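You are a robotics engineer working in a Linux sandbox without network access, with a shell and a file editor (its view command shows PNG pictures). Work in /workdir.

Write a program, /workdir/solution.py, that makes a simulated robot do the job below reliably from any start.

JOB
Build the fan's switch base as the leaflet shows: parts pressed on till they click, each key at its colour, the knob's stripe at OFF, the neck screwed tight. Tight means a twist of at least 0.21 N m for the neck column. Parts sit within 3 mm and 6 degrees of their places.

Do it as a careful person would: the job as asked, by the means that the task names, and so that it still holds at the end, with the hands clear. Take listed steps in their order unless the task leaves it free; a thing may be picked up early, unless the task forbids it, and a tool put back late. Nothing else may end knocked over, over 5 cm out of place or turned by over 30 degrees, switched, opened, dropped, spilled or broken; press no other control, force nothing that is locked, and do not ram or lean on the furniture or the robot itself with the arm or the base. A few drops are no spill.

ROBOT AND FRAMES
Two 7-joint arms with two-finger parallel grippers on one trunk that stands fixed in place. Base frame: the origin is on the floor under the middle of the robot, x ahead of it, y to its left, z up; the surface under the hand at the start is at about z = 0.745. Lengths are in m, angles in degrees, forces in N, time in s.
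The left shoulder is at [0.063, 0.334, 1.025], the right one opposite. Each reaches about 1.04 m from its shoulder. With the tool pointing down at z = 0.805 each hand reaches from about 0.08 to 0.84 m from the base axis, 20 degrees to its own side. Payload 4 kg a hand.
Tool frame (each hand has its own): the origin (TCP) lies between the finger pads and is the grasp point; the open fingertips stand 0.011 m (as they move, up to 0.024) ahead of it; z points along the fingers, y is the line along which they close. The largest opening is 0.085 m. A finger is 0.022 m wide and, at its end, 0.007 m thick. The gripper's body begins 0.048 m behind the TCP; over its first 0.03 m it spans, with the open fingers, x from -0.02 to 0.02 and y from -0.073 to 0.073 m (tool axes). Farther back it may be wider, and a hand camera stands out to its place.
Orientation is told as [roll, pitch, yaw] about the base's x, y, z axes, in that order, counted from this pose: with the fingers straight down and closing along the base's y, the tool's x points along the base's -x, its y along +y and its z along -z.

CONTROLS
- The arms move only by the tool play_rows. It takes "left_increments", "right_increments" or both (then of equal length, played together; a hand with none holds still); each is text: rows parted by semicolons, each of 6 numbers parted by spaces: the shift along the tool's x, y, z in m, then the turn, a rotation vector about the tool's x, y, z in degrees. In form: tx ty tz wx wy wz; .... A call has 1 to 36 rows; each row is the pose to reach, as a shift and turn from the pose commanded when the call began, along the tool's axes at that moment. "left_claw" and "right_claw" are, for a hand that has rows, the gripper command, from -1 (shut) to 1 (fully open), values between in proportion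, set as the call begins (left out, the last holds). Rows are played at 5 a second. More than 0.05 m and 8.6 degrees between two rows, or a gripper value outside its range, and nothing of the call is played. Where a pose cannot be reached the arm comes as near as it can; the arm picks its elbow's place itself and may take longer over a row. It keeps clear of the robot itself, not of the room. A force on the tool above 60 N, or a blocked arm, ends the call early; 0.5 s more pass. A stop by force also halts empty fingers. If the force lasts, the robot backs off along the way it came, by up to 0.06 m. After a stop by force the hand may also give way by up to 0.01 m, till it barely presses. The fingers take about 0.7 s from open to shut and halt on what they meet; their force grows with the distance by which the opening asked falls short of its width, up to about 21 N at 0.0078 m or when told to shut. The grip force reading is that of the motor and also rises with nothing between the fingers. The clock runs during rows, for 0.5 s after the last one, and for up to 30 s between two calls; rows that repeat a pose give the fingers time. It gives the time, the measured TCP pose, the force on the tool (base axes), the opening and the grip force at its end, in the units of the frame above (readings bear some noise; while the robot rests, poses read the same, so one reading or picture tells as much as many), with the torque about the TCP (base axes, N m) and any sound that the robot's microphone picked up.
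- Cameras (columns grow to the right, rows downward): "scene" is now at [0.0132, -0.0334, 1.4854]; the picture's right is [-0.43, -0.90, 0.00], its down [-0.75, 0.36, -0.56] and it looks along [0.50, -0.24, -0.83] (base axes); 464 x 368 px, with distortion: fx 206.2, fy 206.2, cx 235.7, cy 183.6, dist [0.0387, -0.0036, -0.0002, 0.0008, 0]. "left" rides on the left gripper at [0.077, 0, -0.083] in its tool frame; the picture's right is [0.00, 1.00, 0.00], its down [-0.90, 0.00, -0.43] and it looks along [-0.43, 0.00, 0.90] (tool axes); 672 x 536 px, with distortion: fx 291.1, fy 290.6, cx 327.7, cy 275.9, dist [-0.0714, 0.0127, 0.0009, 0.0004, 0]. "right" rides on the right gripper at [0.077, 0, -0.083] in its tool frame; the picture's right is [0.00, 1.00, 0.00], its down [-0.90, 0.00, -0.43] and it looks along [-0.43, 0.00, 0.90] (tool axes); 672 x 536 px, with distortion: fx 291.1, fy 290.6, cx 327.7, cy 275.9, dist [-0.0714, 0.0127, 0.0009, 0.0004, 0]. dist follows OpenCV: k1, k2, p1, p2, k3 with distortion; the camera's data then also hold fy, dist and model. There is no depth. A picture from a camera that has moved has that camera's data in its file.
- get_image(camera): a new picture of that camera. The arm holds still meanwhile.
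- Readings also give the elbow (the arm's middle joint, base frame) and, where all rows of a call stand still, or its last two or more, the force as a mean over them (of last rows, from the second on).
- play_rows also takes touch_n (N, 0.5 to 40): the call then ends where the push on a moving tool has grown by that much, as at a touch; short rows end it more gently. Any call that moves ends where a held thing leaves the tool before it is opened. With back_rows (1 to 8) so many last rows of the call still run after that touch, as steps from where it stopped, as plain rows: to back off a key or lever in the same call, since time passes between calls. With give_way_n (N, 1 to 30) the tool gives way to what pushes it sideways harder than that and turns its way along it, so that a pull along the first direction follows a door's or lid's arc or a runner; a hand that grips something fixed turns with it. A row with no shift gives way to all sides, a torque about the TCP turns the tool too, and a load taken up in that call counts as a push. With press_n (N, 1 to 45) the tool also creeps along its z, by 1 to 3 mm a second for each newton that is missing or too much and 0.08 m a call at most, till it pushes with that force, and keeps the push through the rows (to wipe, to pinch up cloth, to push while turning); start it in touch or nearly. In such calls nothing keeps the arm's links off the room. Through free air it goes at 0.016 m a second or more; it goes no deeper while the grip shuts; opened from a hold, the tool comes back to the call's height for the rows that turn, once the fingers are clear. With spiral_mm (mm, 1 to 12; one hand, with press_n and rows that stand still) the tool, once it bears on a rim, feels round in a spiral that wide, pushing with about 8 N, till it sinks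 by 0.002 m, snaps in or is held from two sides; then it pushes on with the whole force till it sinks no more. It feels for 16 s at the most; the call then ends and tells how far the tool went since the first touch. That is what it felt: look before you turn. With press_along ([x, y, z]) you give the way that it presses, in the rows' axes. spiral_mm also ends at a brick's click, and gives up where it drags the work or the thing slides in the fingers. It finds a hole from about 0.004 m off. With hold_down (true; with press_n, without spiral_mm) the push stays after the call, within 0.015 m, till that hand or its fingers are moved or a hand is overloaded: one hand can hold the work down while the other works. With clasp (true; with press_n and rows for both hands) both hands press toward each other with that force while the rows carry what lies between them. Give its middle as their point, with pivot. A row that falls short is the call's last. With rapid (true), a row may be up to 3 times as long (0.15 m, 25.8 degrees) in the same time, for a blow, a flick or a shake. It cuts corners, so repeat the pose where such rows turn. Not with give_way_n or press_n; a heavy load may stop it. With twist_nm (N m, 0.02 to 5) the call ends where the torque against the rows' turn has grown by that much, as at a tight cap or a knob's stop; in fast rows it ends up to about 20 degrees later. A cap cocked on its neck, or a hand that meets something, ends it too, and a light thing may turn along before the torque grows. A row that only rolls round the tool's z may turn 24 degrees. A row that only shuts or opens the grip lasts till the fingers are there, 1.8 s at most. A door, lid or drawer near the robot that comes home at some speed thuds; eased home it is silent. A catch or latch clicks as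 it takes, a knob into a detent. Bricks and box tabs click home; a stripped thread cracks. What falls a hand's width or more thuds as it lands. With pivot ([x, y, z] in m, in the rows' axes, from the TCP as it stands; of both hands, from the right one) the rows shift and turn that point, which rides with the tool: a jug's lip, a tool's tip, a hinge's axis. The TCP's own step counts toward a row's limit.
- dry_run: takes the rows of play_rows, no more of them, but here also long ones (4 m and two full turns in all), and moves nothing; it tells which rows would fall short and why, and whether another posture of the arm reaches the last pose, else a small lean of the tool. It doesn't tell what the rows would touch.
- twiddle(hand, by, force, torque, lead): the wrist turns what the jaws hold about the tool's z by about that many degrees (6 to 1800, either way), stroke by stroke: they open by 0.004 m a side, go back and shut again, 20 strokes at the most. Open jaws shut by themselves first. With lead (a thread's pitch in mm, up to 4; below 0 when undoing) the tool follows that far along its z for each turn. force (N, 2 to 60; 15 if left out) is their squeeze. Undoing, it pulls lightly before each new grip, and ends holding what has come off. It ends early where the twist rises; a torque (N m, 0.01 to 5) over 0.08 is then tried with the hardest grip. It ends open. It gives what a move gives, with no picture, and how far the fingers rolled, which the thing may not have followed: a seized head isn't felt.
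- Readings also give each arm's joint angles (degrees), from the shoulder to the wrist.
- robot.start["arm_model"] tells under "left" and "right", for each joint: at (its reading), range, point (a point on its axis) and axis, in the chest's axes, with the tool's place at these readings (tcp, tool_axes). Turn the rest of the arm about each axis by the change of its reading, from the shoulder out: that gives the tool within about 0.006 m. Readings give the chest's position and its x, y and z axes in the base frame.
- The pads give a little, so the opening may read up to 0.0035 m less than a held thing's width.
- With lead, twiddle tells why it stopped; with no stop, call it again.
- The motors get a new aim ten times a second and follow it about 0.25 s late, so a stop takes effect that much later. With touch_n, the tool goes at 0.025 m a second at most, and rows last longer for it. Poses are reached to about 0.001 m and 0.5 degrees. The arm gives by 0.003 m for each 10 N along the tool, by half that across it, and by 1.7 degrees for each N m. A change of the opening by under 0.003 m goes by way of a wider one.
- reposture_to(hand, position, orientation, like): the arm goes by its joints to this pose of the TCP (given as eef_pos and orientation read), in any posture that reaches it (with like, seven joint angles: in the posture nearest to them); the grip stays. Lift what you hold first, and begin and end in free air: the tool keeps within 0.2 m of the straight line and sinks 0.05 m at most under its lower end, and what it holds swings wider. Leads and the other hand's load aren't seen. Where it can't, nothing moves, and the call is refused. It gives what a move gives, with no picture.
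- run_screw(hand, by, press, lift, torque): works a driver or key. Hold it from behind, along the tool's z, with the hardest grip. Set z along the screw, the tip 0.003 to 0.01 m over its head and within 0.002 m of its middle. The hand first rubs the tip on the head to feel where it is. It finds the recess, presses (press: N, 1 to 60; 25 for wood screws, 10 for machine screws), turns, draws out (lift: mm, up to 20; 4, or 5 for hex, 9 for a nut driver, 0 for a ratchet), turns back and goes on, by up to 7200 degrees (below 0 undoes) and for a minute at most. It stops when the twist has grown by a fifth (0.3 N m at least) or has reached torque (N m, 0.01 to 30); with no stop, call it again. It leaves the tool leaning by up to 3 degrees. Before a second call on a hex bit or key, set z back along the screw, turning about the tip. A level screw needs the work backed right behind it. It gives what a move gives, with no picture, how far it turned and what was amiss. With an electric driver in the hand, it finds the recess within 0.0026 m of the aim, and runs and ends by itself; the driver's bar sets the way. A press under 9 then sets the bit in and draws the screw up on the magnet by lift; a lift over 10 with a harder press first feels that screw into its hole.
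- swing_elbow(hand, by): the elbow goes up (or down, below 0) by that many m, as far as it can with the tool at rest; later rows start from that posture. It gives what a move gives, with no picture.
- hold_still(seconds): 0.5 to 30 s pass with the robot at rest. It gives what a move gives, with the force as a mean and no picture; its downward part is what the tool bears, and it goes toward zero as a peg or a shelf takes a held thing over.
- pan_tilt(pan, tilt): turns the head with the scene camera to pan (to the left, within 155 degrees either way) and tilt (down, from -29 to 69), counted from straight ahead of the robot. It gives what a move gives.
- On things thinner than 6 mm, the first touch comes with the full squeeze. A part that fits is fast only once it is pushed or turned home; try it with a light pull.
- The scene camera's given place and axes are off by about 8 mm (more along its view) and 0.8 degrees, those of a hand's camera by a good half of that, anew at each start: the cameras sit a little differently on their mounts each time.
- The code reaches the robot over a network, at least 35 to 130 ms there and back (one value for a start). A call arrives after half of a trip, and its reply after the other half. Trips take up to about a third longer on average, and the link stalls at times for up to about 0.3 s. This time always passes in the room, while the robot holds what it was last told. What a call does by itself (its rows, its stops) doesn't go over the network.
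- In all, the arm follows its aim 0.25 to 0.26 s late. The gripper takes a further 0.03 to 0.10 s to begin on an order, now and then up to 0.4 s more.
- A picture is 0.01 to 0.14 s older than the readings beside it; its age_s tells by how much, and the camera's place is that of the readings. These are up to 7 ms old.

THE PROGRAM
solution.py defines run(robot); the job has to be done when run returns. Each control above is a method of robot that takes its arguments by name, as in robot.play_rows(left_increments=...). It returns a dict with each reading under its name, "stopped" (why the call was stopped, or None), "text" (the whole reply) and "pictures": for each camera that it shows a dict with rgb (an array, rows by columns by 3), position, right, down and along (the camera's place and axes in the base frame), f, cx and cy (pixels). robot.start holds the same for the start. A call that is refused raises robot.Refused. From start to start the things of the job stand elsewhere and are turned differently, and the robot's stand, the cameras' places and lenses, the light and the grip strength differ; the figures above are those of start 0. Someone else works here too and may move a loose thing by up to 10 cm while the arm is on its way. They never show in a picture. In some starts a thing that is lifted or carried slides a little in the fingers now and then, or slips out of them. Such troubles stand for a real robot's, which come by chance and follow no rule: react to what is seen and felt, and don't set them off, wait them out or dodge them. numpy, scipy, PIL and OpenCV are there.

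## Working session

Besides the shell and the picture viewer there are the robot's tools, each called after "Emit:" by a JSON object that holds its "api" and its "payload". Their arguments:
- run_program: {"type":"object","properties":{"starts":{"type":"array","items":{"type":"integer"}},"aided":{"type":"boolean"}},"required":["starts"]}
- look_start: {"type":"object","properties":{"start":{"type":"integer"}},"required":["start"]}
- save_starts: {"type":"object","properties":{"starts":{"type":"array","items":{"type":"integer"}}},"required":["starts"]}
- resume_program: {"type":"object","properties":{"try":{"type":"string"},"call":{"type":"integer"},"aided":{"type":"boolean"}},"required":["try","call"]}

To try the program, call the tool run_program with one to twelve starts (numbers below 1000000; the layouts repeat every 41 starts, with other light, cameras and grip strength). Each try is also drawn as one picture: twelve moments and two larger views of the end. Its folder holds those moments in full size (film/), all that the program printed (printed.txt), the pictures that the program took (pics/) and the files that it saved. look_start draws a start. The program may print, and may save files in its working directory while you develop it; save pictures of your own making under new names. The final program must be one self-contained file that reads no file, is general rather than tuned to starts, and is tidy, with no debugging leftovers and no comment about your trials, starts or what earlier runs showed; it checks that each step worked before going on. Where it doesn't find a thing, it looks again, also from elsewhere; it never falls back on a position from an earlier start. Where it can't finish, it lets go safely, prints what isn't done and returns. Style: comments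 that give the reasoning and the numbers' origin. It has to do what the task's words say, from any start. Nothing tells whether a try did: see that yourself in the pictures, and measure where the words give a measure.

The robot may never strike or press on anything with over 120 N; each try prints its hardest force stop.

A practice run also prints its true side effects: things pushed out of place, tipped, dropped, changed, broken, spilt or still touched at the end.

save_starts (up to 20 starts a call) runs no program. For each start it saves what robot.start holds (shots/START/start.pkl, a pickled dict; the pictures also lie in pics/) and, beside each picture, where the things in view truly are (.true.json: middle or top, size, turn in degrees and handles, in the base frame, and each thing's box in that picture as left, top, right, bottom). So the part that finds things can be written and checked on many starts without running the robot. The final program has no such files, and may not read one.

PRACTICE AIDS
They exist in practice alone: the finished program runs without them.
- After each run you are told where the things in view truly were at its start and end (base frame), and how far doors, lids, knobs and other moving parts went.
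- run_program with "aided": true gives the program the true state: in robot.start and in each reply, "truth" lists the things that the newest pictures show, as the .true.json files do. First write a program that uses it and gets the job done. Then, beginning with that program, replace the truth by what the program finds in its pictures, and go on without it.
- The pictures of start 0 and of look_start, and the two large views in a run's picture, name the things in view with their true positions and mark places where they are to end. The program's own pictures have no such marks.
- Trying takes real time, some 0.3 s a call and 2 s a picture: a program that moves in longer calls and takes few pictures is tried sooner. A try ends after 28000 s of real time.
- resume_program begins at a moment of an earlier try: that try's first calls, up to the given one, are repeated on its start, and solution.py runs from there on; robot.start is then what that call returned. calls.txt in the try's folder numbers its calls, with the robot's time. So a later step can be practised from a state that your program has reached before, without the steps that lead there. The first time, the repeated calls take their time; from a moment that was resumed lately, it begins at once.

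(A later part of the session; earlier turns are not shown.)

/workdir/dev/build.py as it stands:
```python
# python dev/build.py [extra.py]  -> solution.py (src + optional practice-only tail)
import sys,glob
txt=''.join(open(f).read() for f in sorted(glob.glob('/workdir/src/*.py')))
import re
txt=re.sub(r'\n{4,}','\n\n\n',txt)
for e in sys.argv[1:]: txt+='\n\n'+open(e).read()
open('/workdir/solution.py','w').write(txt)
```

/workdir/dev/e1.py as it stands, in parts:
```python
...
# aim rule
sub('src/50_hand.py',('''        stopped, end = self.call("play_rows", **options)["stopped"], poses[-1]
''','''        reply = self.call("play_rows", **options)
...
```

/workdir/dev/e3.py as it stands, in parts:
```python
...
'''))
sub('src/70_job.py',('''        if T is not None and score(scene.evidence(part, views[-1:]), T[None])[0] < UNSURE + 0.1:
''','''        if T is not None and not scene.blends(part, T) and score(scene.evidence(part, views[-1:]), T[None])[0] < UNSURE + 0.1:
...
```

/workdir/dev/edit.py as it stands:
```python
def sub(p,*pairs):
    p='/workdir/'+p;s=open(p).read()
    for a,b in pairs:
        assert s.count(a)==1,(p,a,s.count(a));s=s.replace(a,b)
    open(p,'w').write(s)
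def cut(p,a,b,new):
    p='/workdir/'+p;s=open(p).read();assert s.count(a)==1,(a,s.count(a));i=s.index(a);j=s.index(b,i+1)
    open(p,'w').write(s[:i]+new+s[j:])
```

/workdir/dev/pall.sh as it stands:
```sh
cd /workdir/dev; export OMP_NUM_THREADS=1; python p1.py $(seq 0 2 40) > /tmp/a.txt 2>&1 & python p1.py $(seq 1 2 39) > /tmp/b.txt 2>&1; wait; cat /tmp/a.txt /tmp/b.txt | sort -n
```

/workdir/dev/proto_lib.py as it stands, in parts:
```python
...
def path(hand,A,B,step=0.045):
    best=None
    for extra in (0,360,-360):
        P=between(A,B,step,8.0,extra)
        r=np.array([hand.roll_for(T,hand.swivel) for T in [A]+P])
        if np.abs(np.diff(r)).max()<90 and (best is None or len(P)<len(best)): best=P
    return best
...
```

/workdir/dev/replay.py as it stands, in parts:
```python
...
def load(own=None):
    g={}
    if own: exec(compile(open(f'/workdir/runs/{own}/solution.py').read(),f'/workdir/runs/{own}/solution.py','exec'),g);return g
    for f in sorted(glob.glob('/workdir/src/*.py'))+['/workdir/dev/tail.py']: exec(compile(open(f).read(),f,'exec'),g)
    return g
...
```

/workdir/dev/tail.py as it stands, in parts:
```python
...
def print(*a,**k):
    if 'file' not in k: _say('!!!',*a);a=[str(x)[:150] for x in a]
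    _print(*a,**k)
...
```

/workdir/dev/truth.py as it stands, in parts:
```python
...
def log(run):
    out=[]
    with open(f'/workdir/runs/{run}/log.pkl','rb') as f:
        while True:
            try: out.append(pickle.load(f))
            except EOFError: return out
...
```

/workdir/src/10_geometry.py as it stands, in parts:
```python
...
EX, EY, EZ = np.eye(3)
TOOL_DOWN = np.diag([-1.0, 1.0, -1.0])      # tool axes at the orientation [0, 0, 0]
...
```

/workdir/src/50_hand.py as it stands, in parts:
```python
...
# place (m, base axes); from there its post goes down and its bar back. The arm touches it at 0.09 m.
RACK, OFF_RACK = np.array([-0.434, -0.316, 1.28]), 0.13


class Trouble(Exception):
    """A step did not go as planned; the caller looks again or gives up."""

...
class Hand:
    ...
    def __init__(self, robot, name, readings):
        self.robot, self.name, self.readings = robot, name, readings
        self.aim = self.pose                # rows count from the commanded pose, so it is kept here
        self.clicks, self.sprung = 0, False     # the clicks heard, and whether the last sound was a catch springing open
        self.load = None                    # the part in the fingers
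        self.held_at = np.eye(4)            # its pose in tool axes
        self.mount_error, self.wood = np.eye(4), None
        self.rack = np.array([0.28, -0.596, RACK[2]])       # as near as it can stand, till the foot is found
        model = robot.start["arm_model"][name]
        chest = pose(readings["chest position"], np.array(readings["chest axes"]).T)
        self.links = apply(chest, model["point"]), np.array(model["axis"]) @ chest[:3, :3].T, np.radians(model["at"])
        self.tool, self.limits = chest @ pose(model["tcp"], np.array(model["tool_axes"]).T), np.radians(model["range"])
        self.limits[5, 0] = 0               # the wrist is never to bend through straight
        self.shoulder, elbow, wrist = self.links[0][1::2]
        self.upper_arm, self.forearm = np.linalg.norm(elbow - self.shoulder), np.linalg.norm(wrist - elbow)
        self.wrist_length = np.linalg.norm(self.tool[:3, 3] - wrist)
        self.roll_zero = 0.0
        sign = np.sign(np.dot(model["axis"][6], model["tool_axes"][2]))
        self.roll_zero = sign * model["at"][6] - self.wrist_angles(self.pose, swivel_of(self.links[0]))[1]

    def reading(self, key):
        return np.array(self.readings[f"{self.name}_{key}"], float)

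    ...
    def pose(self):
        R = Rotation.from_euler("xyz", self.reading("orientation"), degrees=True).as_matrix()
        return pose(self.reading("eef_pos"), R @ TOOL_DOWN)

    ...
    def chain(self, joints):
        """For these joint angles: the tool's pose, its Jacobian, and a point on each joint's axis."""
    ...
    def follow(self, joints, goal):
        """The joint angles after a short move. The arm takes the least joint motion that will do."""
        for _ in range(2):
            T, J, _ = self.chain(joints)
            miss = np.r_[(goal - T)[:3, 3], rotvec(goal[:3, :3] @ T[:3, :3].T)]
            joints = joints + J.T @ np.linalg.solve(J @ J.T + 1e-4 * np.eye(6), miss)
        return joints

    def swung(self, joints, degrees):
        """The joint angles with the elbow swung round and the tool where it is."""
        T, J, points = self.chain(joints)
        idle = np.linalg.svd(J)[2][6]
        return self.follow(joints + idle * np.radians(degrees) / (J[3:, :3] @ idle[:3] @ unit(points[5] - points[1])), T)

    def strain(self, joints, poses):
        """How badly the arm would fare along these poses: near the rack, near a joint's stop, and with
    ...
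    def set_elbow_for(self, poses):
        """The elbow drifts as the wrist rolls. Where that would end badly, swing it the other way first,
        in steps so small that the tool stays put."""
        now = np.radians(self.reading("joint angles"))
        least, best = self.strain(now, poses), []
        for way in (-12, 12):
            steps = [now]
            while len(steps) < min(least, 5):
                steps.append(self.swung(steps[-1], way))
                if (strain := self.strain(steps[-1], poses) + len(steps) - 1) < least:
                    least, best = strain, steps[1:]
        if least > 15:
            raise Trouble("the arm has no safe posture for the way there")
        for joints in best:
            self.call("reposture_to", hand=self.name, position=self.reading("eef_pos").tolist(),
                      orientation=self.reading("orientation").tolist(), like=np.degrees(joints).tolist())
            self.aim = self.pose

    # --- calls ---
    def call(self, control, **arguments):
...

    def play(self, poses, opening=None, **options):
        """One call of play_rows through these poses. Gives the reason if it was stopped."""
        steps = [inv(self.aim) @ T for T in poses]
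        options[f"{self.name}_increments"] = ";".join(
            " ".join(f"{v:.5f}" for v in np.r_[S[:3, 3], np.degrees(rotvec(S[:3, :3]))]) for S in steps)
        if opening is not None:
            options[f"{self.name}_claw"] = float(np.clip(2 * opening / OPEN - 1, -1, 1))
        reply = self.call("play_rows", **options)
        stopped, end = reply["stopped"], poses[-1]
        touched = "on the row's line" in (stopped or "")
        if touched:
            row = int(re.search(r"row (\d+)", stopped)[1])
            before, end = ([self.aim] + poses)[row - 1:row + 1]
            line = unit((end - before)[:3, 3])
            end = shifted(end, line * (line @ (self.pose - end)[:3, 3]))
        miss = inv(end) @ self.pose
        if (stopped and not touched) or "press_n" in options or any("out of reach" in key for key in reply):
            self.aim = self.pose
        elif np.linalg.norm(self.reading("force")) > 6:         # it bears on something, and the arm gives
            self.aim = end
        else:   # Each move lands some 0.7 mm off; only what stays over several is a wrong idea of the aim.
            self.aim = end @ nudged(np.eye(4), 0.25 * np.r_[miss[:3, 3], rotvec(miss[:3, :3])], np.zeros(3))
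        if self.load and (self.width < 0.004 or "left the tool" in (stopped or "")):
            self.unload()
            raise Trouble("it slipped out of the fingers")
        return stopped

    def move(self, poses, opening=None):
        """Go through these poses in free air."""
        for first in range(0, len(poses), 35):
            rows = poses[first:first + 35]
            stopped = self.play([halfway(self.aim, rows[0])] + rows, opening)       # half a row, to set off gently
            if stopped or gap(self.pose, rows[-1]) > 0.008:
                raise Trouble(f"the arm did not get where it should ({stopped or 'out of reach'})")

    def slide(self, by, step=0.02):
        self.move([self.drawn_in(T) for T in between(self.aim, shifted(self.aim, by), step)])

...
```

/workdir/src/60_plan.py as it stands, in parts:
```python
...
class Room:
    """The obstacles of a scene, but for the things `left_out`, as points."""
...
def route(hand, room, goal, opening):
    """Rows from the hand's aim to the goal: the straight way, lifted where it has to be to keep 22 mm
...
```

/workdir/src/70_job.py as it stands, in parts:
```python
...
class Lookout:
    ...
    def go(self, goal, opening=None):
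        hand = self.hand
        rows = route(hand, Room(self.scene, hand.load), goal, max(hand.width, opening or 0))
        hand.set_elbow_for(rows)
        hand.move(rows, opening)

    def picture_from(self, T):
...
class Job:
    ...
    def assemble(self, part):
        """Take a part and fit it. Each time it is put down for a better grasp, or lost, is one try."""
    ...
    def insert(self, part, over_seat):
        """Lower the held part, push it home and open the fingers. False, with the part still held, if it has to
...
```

```bash
cd /workdir/dev; python - <<'EOF'
from edit import sub
sub('src/50_hand.py',
('''        self.limits[5, 0] = 0               # the wrist is never to bend through straight
''','''        self.limits[5, 0] = np.radians(7)   # nearer to straight than this, the wrist is apt to flip over
'''),
('''        in steps so small that the tool stays put."""
''','''        in steps so small that the tool stays put. Says False if no swing helps enough."""
'''),
('''        if least > 15:
            raise Trouble("the arm has no safe posture for the way there")
        for joints in best:
            self.call("reposture_to", hand=self.name, position=self.reading("eef_pos").tolist(),
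                      orientation=self.reading("orientation").tolist(), like=np.degrees(joints).tolist())
            self.aim = self.pose
''','''        for joints in best if least < 15 else ():
            self.reposture(self.pose, joints)
        return least < 15

    def untangle(self):
        """From a posture that leads nowhere, such as a flipped wrist, go by the joints to an easy one. That
        swings the tool about, so it is done above the leaflet's height and in short stages."""
        self.slide(max(ALOFT - self.aim[2, 3], 0) * EZ, 0.04)
        now = np.radians(self.reading("joint angles"))
        for joints in np.linspace(now, np.r_[np.radians(EASY), np.clip(now[6], -2, 2)], 5)[1:]:
            T = self.chain(joints)[0]
            T[2, 3] = max(T[2, 3], ALOFT)
            self.reposture(T, joints)
'''),
('''    def play(self, poses, opening=None, **options):
''','''    def reposture(self, T, joints):
        orientation = Rotation.from_matrix(T[:3, :3] @ TOOL_DOWN).as_euler("xyz", degrees=True)
        self.call("reposture_to", hand=self.name, position=T[:3, 3].tolist(), orientation=orientation.tolist(),
                  like=np.degrees(joints).tolist())
        self.aim = self.pose

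    def play(self, poses, opening=None, **options):
'''),
('''RACK, OFF_RACK = np.array([-0.434, -0.316, 1.28]), 0.13
''','''RACK, OFF_RACK = np.array([-0.434, -0.316, 1.28]), 0.13

ALOFT = 1.09                        # a height for the tool: the leaflet's top is at 1.01, and a joint move may sag by 0.05
EASY = (10, 12, 0, 80, 0, 88)       # joint angles, but for the roll: ahead at half reach, elbow on top, fingers down
'''))
sub('src/70_job.py',('''        hand = self.hand
        rows = route(hand, Room(self.scene, hand.load), goal, max(hand.width, opening or 0))
        hand.set_elbow_for(rows)
        hand.move(rows, opening)
''','''        hand, room = self.hand, Room(self.scene, self.hand.load)
        for last_resort in (False, True):
            if last_resort:
                hand.untangle()
            rows = route(hand, room, goal, max(hand.width, opening or 0))
            if hand.set_elbow_for(rows):
                return hand.move(rows, opening)
        raise Trouble("the arm has no safe posture for the way there")
'''))
EOF
cat > /tmp/f1.py <<'EOF'
import sys; sys.path.insert(0,'/workdir/dev')
from replay import *
from truth import log
g=load()
class R: 
    def __init__(s,st): s.start=st
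L=log('037_start83');h=g['Hand'](R(L[0][2]),'right',dict(L[0][2]))
np.set_printoptions(precision=1,suppress=True,linewidth=200)
def at(i):
    h.readings.update(L[i][2]);h.aim=h.pose;return np.radians(h.reading('joint angles'))
q=at(87);k=L[88][1];from scipy.spatial.transform import Rotation
rows=[h.pose@g['pose'](v[:3],Rotation.from_rotvec(np.radians(v[3:])).as_matrix()) for v in (np.array(x.split(),float) for x in k['right_increments'].split(';'))]
for way in (-12,12):
    p=q
    for i in range(5):
        lo=99;r=p
        for T in rows: r=h.follow(r,T);lo=min(lo,np.degrees(r[5]))
        print(way*i,round(h.strain(p,rows),1),round(lo),np.degrees(p));p=h.swung(p,way)
q=at(88)
for T in g['between'](h.pose,g['shifted'](h.pose,np.array([0,0,1.09-h.pose[2,3]])),0.04): q=h.follow(q,T)
for j in np.linspace(q,np.r_[np.radians(g['EASY']),q[6]],9): T=h.chain(j)[0];print(np.degrees(j),T[:3,3]*1000,T[:3,2].round(2))
EOF
python /tmp/f1.py; grep -n "set_elbow_for\|reposture" p1.py | head
```

```text
0 5.4 3 [ 72.5  41.7  10.9 120.4 113.1  28.7  20. ]
-12 33.9 -50 [ 83.4  43.7  26.5 120.8 120.8  19.4   8.5]
-24 27.4 -43 [ 91.   46.7  37.8 121.1 136.6  12.8 -10.1]
-36 23.0 -34 [ 96.9  50.5  47.4 121.3 171.6   9.2 -47.7]
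-48 50.1 -33 [ 105.9   60.4   64.6  121.7  237.1   17.4 -118.9]
0 5.4 3 [ 72.5  41.7  10.9 120.4 113.1  28.7  20. ]
12 1.0 18 [ 59.4  42.   -7.3 119.9 110.1  39.6  27.6]
24 2.8 28 [ 47.1  45.  -24.9 119.4 109.7  50.8  33.2]
36 5.6 40 [ 37.1  50.2 -40.4 119.1 110.7  62.1  38.1]
48 9.1 55 [ 29.8  57.1 -53.3 118.8 112.6  73.3  42.6]
[ 74.   32.3  68.1  73.5 139.1 -82.8 -40.6] [ 480.8   22.  1090. ] [ 0.1  0.2 -1. ]
[ 66.   29.8  59.6  74.3 121.7 -61.5 -40.6] [ 582.3   91.6 1152.4] [ 0.4  0.6 -0.7]
[ 58.   27.3  51.1  75.1 104.3 -40.1 -40.6] [ 681.9   86.1 1251.6] [ 0.7  0.6 -0.4]
[ 50.   24.7  42.6  76.   86.9 -18.8 -40.6] [ 761.8   -2.6 1332.6] [ 0.9  0.5 -0.1]
[ 42.   22.2  34.   76.8  69.5   2.6 -40.6] [ 799.3 -138.9 1351.9] [ 1.   0.1 -0.1]
[ 34.   19.6  25.5  77.6  52.1  23.9 -40.6] [ 780.4 -264.3 1301.7] [ 0.9 -0.2 -0.3]
[ 26.   17.1  17.   78.4  34.8  45.3 -40.6] [ 706.4 -329.2 1213.1] [ 0.7 -0.3 -0.6]
[ 18.   14.5   8.5  79.2  17.4  66.6 -40.6] [ 591.4 -319.2 1137. ] [ 0.4 -0.2 -0.9]
[ 10.   12.    0.   80.    0.   88.  -40.6] [ 455.4 -259.  1116. ] [-0.  0. -1.]
45:        a=h.aim;h.set_elbow_for(rows);h.aim=rows[-1];q=np.radians(h.reading('joint angles'))
```

```bash
cd /workdir/dev; sed -n 1,75p p1.py | cut -c1-260; cat > /tmp/tail_a.py <<'EOF'
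def _rest(j):
    j.assemble(j.inside[3])
EOF
python state.py 037_start83 88 /tmp/tail_a.py
```

```text
# offline planner test on true layouts
from lib import *
NAME={'iron ballast weight':'weight','top panel':'panel','capacitor':'capacitor','key switch block':'switch block','clockwork timer':'timer','neck column':'neck','timer knob':'knob','lamp lens':'lens'}
class Fake:
    def __init__(s,st): s.start=st
def truth_scene(s):
    L=things(s)
    for r in glob.glob(f'/workdir/runs/017_start{s}'): L=alltruth(r.split('/')[-1])
    inside,keys,outside=make_parts();foot=Thing('foot',FOOT);leaf=Thing('leaflet',LEAFLET);S=Scene(foot,[leaf]+inside+keys+outside)
    f=[t for t in L if t['name'] in('desk fan foot','switch parts board')]
    if not f: return None
    foot.T=pose(f[0]['centre'][:2]+[0.754],turn(EZ,-90));S.board=shifted(foot.T,[0,0,-0.009])
    lf=[t for t in L if 'leaflet' in t['name']]
    c,yaw=(np.array(lf[0]['centre']),lf[0]['yaw']) if lf else (foot.T[:3,3]+[0.26,0,0],-90)
    R=turn(EZ,yaw);leaf.T=pose(np.r_[(c-R@LEAFLET.middle)[:2],TABLE],R)
    ks=list(keys)
    for t in L:
        p=ks.pop(0) if t['name']=='speed key' and ks else next((p for p in inside+outside if p.name==NAME.get(t['name'])),None)
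        if p is None: continue
        if t['tilt']>60:
            best=None
            for rest in ON_SIDES:
                for yaw in range(0,360,5):
                    R=turn(EZ,yaw)@rest;hgt=np.ptp(p.shape.corners@R[2])
                    e=abs(hgt-np.ptp(t['foot_top_z']))*1000+(abs((heading(R[:,0])-t['yaw']+180)%360-180)/20 if abs(R[2,0])<0.5 else 2)
                    if p.name=='neck': e=abs(heading(R[:,2])-(60 if t['centre'][1]>0.1 else 60+37*s))
                    if best is None or e<best[0]: best=(e,R)
            R=best[1]
        else: R=turn(EZ,t['yaw'])
        p.T=S.settle(p,R[None],np.array([t['centre'][:2]]))[0]
    for k,x in zip(keys,(-43.5,43.5,-14.5,14.5)): k.seat[0]=x*MM
    G=grid((0.33,-0.8),(1.0,0.2),0.02).reshape(-1,2);S.bench=G;S.beyond=np.vstack([grid((0.28,-0.9),(0.3,0.3),0.01).reshape(-1,2),grid((0.3,-0.65),(0.38,-0.48),0.01).reshape(-1,2)])
    C=grid((0.4,0),(1.0,0.4),0.01).reshape(-1,2);d=np.maximum(0.105-np.linalg.norm(C-[0.561,0.25],axis=1),0.12-np.linalg.norm(C-[0.85,0.214],axis=1))
    S.cloth=at_height(C,TABLE+np.minimum(0.005+1.2*d,0.11))[d>0]
    return S,foot,inside+keys+outside
VERB=__import__('os').environ.get('V')
if __name__=='__main__':
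  for s in map(int,sys.argv[1:]):
    st=start(s);h=Hand(Fake(st),'right',dict(st));r=truth_scene(s)
    if r is None: print(s,'no foot');continue
    S,foot,parts=r;h.rack=RACK+foot.T[:3,3]*[1,1,0];St=dict(rep=0,rk=1,stop=99,sw=0,miss=0)
    def call(c,like=None,**k): h.readings['right_joint angles']=like;St['rep']+=1
    h.call=call
    def travel(rows):
        a=h.aim;h.set_elbow_for(rows);h.aim=rows[-1];q=np.radians(h.reading('joint angles'))
        m6=999
        for T in rows:
            q=h.follow(q,T);m6=min(m6,np.degrees(q[5]));TT,_,P=h.chain(q);St['rk']=min(St['rk'],h.off_rack(*P[1::2],T[:3,3]));St['stop']=min(St['stop'],np.degrees(np.minimum(q-h.limits[:,0],h.limits[:,1]-q).min()));St['miss']=max(St['miss'],gap(TT,T))
        if St['stop']<0 and not St.get('told'): St['told']=1;print('   limit',p.name,np.degrees(q),h.reading('joint angles'),[tuple(round(x) for x in h.wrist_angles(T)) for T in rows])
        if VERB: print('  ',p.name if 'p' in globals() else '',len(rows),np.round(np.degrees(q)),'sw%.0f'%swivel_of(P),'minq6 %.0f'%m6,[round(x) for x in h.wrist_angles(rows[-1])],np.round(rows[-1][:3,3],2))
        St['sw']=max(St['sw'],abs(swivel_of(P)));h.readings['right_joint angles']=np.degrees(q);return len(rows)
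    travel(h.way(h.aim,pose([0.55,-0.3,0.95],tool_axes(180))));out=[];t0=time.time();n=0;ns=0
    for p in parts:
        if p.T is None: p.T=foot.T@p.seats()[0];continue
        try:
            for k in range(4):
                V=viewpoint(h,S,p.middle,p.shape.radius,leaning(heading(p.middle-h.shoulder),15),[p]);n+=travel(route(h,Room(S),V,0.06));h.aim=V
                g=choose_grasp(h,S,p,foot.T);T=g.at(p.T);hov=shifted(T,g.way_up(p.T)*0.035);hov=h.drawn_in(hov);n+=travel(route(h,Room(S),hov,g.opening));travel([T,hov])
                rm=room_to_take(Room(S,p),p,g,g.opening);lean=angle(g.tool[:3,2],-EZ)
                h.readings['right_width']=g.grip.width;h.load=p;h.held_at=inv(g.tool)
                if (g.seat is None and (lean>31 or g.rest is not UPRIGHT or k)) or rm<0.005 or g.cost>(8.5 if g.seat is None else 3): out.append(f"{p.name}:{('S' if g.rest is UPRIGHT else 'L') if g.seat is None else 'd'}{lean:.0f}/r{rm*1000:.0f}/o{(g.opening-g
                Q=foot.T@g.seat if g.seat is not None else choose_rest(h,S,p,g.rest)@h.held_at
                B=shifted(Q@g.tool,EZ*(p.catch+0.008));n+=travel(route(h,Room(S,p),B,g.grip.width));h.aim=h.drawn_in(shifted(B,EZ*0.03));p.T=Q if g.seat is not None else S.settle(p,Q[None,:3,:3],apply(Q,p.shape.middle)[None,:2])[0];h.load=None
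                if g.seat is not None: break
                ns+=1
            else: out.append(f'{p.name} LOOP!')
        except Trouble as e:
            out.append(f'{p.name} FAIL({e})');p.T=foot.T@p.seats()[0];h.load=None
    print(s,'%.0fs'%(time.time()-t0),n,ns,'rep%d rk%.2f stop%.0f sw%.0f miss%.0f'%(St['rep'],St['rk'],St['stop'],St['sw'],St['miss']*1000),*out,flush=True)
stopped: End('end')
['weight', 'capacitor', 'switch block']
```

Emit:
{"api": "resume_program", "payload": {"try": "037_start83", "call": 88}}

```text
start 83: the program ran to its end; ended at 254 s after 25 calls; force stops 0; side effects: none; picture: runs/038_start83/film.png
truly, at the start (base frame, m): iron ballast weight middle [0.641, -0.001, 0.765], turned -9.0 degrees; top panel middle [0.711, -0.545, 0.764], turned -90.0 degrees; capacitor middle [0.631, -0.135, 0.766], turned -7.0 degrees; key switch block middle [0.49, -0.303, 0.771], turned 3.0 degrees; clockwork timer middle [0.815, -0.015, 0.772], turned -132.0 degrees; neck column middle [0.468, -0.056, 0.76], turned -90.0 degrees; speed key middle [0.545, -0.561, 0.761], turned 89.0 degrees; speed key middle [0.51, -0.354, 0.757], turned 164.0 degrees; speed key middle [0.525, -0.631, 0.761], turned -35.0 degrees; speed key middle [0.514, -0.509, 0.757], turned 7.0 degrees; timer knob middle [0.621, -0.088, 0.762], turned 34.0 degrees; lamp lens middle [0.573, 0.008, 0.761], turned -118.0 degrees; yellow t-shirt middle [0.611, 0.208, 0.777], its own corners (two of the hem, then the upper outer ends) [[0.59, 0.265, 0.746], [0.637, 0.215, 0.746], [0.601, 0.102, 0.749], [0.575, 0.18, 0.746]], the middle of its top edge [0.578, 0.193, 0.804], 18% lying open
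truly, at the end (base frame, m): iron ballast weight middle [0.69, -0.284, 0.775], turned -90.0 degrees; top panel middle [0.711, -0.545, 0.764], turned -90.0 degrees; capacitor middle [0.662, -0.329, 0.777], turned -91.0 degrees; key switch block middle [0.622, -0.329, 0.785], turned -91.0 degrees; clockwork timer middle [0.683, -0.381, 0.786], turned -90.0 degrees; neck column middle [0.468, -0.056, 0.76], turned -90.0 degrees; speed key middle [0.545, -0.561, 0.761], turned 89.0 degrees; speed key middle [0.51, -0.354, 0.757], turned 165.0 degrees; speed key middle [0.525, -0.631, 0.761], turned -35.0 degrees; speed key middle [0.513, -0.509, 0.757], turned 5.0 degrees; timer knob middle [0.621, -0.088, 0.762], turned 34.0 degrees; lamp lens middle [0.573, 0.008, 0.761], turned -118.0 degrees; desk fan foot middle [0.664, -0.329, 0.785], turned -91.0 degrees; switch parts board middle [0.663, -0.33, 0.749], turned -90.0 degrees
Not fitted: panel, neck, red key, white key, yellow key, blue key, knob, lens.
```

```bash
cd /workdir; cut -c1-230 runs/038_start83/steps.txt; for s in 100 122 88 104 113; do grep -B3 "snap" runs/037_start$s/steps.txt | grep -A3 "sink" | grep "snap\|sink" | cut -c1-200 | head -8; done
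```

```text
 88     0 === timer
 88     0  -- take
 89   192   play_ x8  p=[ 478.1   20.2 1090.9] F=[-0.8  0.2 -0.4] w=85.3 q6,7=-82,-41 sw=-39 rk=0.31  
 90   195   repos x1  p=[ 679.7   84.  1252.3] F=[ 0.1 -0.4  0.6] w=85.3 q6,7=-40,-41 sw=-26 rk=0.31  
 91   198   repos x1  p=[ 797.8 -139.5 1351.9] F=[1.  0.5 0.3] w=85.3 q6,7=3,-42 sw=-14 rk=0.31  
 92   200   repos x1  p=[ 705.  -328.7 1213.5] F=[-0.1  0.2  0.6] w=85.3 q6,7=46,-40 sw=-6 rk=0.31  
 93   203   repos x1  p=[ 455.6 -258.4 1116.5] F=[ 0.6 -1.3  1.3] w=85.3 q6,7=88,-41 sw=0 rk=0.31  
 94   209   play_ x25 {'claw': 1.0} p=[477.   20.9 848.7] F=[-0.8  0.1 -1. ] w=85.3 q6,7=36,88 sw=24 rk=0.31  
 95   209   picture 1
 95   209     search timer n=1 w=0.012 -> 0.90 at [438.4  70.9 766. ] yaw -164.9 tilt 1
 95   209    spot timer same=True at [438.7  71.1 765.3] yaw -164.8 tilt 0
 95   209    grasp SEAT w=40 open=56 lean=0 skew=0 cost=2.4 tip=[ 1.  -0.   8.5] room=30.0
 96   212   repos x1  p=[476.9  20.8 848.2] F=[ 0.  -0.5  0.3] w=85.3 q6,7=32,103 sw=13 rk=0.31  
 97   214   play_ x8 {'claw': 0.3176470588235294} p=[437.2  71.3 818. ] F=[-0.3 -0.2  0. ] w=56.5 q6,7=56,130 sw=22 rk=0.31  
 98   214   picture 2
 98   214     search timer n=2 w=0.012 -> 0.91 at [438.6  70.7 765.3] yaw -164.8 tilt 1
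 98   214    spot timer same=True at [438.6  70.7 765.3] yaw -164.8 tilt 0
 99   218   play_ x12 {'touch_n': 4} p=[437.   69.7 777.8] F=[0.3 0.7 0.2] w=56.5 q6,7=51,129 sw=21 rk=0.31  
100   220   play_ x1 {'claw': -1.0} p=[436.9  70.  777.8] F=[ 0.2 -0.3 -0.1] w=39.9 q6,7=50,129 sw=21 rk=0.31  
101   220   picture 3
102   221   play_ x4  p=[437.7  70.6 804.1] F=[-0.6 -1.  -0.6] w=39.9 q6,7=54,130 sw=22 rk=0.31  
102   221  -- seat
103   223   repos x1  p=[437.6  70.5 804. ] F=[-0.9 -0.2 -0.8] w=39.9 q6,7=59,120 sw=34 rk=0.31  
104   231   play_ x36  p=[ 677.5 -371.1  875.6] F=[-0.1  0.5 -1. ] w=39.9 q6,7=72,-67 sw=-18 rk=0.31  
105   232   play_ x5  p=[ 684.  -384.3  838. ] F=[ 0.   0.1 -1. ] w=39.9 q6,7=68,-73 sw=-19 rk=0.31  
106   235   play_ x9 {'touch_n': 3} p=[ 683.  -383.1  811.5] F=[ 0.6 -0.8 -1. ] w=39.9 q6,7=65,-72 sw=-19 rk=0.31  
107   235   picture 4
107   235    hold ok=True n=192 moved [0. 0. 0.] [0. 0. 0.] at [ 683.  -381.2  799. ] yaw -90.4 tilt 0
107   235    foot share 0.55 at [ 663.6 -329.6  785. ] yaw -90.6 tilt 0
108   237   play_ x4 {'touch_n': 2.5} p=[ 682.8 -382.8  807. ] F=[-0.7 -0.9 -0.5] w=39.9 q6,7=65,-72 sw=-19 rk=0.31  
109   238   play_ x9 {'touch_n': 2.5} p=[ 683.4 -383.2  803.8] F=[ 0.9  0.8 -0.9] w=39.9 q6,7=64,-72 sw=-19 rk=0.31 TOUCH row 4  
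110   248   play_ x4 {'press_n': 8, 'spiral_mm': 3} p=[ 682.9 -382.8  797.6] F=[ 1.6 -0.6  0.4] w=39.9 q6,7=63,-72 sw=-19 rk=0.31 stopped in row 4 (right hand): it sank and bears again, or is held from two sides; the commanded pos
110   248    sink True off [-0.2  0.8  0.8]
110   248    push 1 sprung False
111   249   play_ x1 {'claw': 0.2682352941176469} p=[ 682.9 -382.8  797.6] F=[-0.6  0.7  0.9] w=54.2 q6,7=63,-72 sw=-19 rk=0.31  
111   249  -- finish
112   251   play_ x5  p=[ 684.2 -382.5  839.9] F=[-0.6 -0.4  0.1] w=54.2 q6,7=68,-73 sw=-19 rk=0.31  
112   251  -- withdraw
113   254   play_ x13 {'claw': 1.0} p=[ 458.1 -455.8 1025.1] F=[ 1.2 -0.3 -0.5] w=84.7 q6,7=72,10 sw=-3 rk=0.27  
113   254 !!! Not fitted: panel, neck, red key, white key, yellow key, blue key, knob, lens.
 95   188    sink True off [ 0.3 -0.2  0.3]
 96   190   play_ x10 {'touch_n': np.float64(11.3)} p=[ 671.3 -280.7  797.7] F=[-2.8  0.3  0.6] w=19.9 q6,7=62,-80 sw=-18 rk=0.26 TOUCH row 8  {'heard': 'snap'}
112   224    sink True off [-1.  -0.1  2.9]
113   227   play_ x10 {'touch_n': 12} p=[ 732.9 -332.3  794.9] F=[ 1.  -0.2 -0.3] w=39.7 q6,7=68,84 sw=13 rk=0.24 TOUCH row 10 {'heard': 'snap'}
```

```bash
cd /workdir/dev; sed -i 's/a=h.aim;h.set_elbow_for(rows);/a=h.aim;ok=h.set_elbow_for(rows) or print("   UNTANGLE",s,p.name);/' p1.py; timeout 570 bash pall.sh | grep -v "no foot" | cut -c1-70 | awk '{printf "%s | ", $0} NR%2==0{print ""}'; grep -h "FAIL\|LOOP\|UNTANGLE" /tmp/a.txt /tmp/b.txt; cd ..; python dev/build.py dev/tail.py; python -m py_compile solution.py
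```

```text
0 10s 440 3 rep1 rk0.15 stop8 sw25 miss1 | 1 13s 560 4 rep8 rk0.14 stop4 sw25 miss2 timer:S45/r20/o16/c7.2 neck:S | 
2 10s 446 3 rep4 rk0.16 stop7 sw23 miss6 | 3 12s 383 3 rep6 rk0.14 stop11 sw25 miss2 weight:d0/r7/o16/c3.2 | 
4 10s 415 4 rep3 rk0.14 stop11 sw24 miss7 weight:d0/r8/o16/c3.2 | 6 12s 503 4 rep4 rk0.14 stop6 sw26 miss6 weight:S45/r30/o16/c7.4 | 
7 13s 485 5 rep7 rk0.15 stop11 sw25 miss1 timer:S45/r10/o16/c7.5 neck: | 8 12s 469 4 rep6 rk0.14 stop9 sw25 miss2 lens:S60/r6/o16/c8.8 | 
9 14s 551 6 rep10 rk0.16 stop5 sw23 miss3 timer:S64/r5/o25/c11.2 knob: | 11 13s 473 5 rep10 rk0.19 stop9 sw26 miss1 neck:L90/r8/o16/c14.7 neck: | 
12 11s 444 4 rep7 rk0.14 stop11 sw26 miss4 capacitor:S45/r18/o16/c7.7  | 13 11s 414 3 rep2 rk0.16 stop7 sw26 miss0 capacitor:S8/r5/o16/c5.7 | 
15 10s 382 2 rep4 rk0.18 stop9 sw25 miss0 neck:S60/r16/o16/c6.7 | 16 13s 482 5 rep10 rk0.13 stop5 sw22 miss6 weight:S30/r5/o16/c9.3 capa | 
17 11s 391 2 rep8 rk0.15 stop11 sw25 miss1 timer:S45/r30/o16/c7.4 blue | 19 14s 464 5 rep4 rk0.13 stop12 sw25 miss1 | 
20 12s 454 3 rep3 rk0.14 stop6 sw26 miss5 capacitor:d0/r30/o16/c3.3 sw | 22 13s 428 3 rep10 rk0.13 stop4 sw25 miss3 capacitor:S52/r10/o45/c10.6 | 
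23 13s 464 4 rep4 rk0.17 stop15 sw26 miss3 capacitor:S45/r5/o16/c9.9 | 24 11s 403 2 rep1 rk0.13 stop14 sw23 miss1 | 
25 14s 481 4 rep7 rk0.14 stop11 sw26 miss0 switch block:S52/r30/o10/c1 | 26 17s 464 3 rep7 rk0.13 stop5 sw22 miss0 red key:d0/r15/o16/c3.2 lens | 
27 11s 542 5 rep8 rk0.13 stop14 sw25 miss2 weight:S60/r17/o15/c7.4 | 29 9s 409 2 rep8 rk0.16 stop13 sw24 miss1 weight:S45/r18/o15/c7.2 | 
30 15s 564 5 rep17 rk0.15 stop6 sw26 miss3 capacitor:S45/r8/o10/c12.3  | 31 12s 459 4 rep12 rk0.13 stop6 sw26 miss0 red key:S64/r30/o16/c10.3 | 
32 11s 471 6 rep4 rk0.14 stop9 sw24 miss1 timer:S45/r30/o16/c7.5 yello | 33 10s 398 2 rep1 rk0.18 stop11 sw23 miss0 | 
34 11s 396 4 rep1 rk0.14 stop10 sw20 miss1 | 35 12s 449 3 rep3 rk0.15 stop13 sw23 miss4 knob:d0/r3/o10/c1.1 | 
36 13s 493 4 rep11 rk0.15 stop3 sw26 miss2 switch block:S52/r13/o10/c1 | 37 11s 454 3 rep2 rk0.14 stop9 sw26 miss2 | 
38 10s 422 2 rep3 rk0.13 stop4 sw25 miss3 yellow key:S30/r30/o16/c9.3 | 39 9s 375 1 rep2 rk0.14 stop11 sw25 miss0 | 
```

```bash
cd /workdir; ls runs | tail -3; grep -c "_Rec" solution.py; grep -c "_restore" solution.py; grep -c untangle solution.py
```

```text
037_start83
037_start88
038_start83
2
0
2
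```

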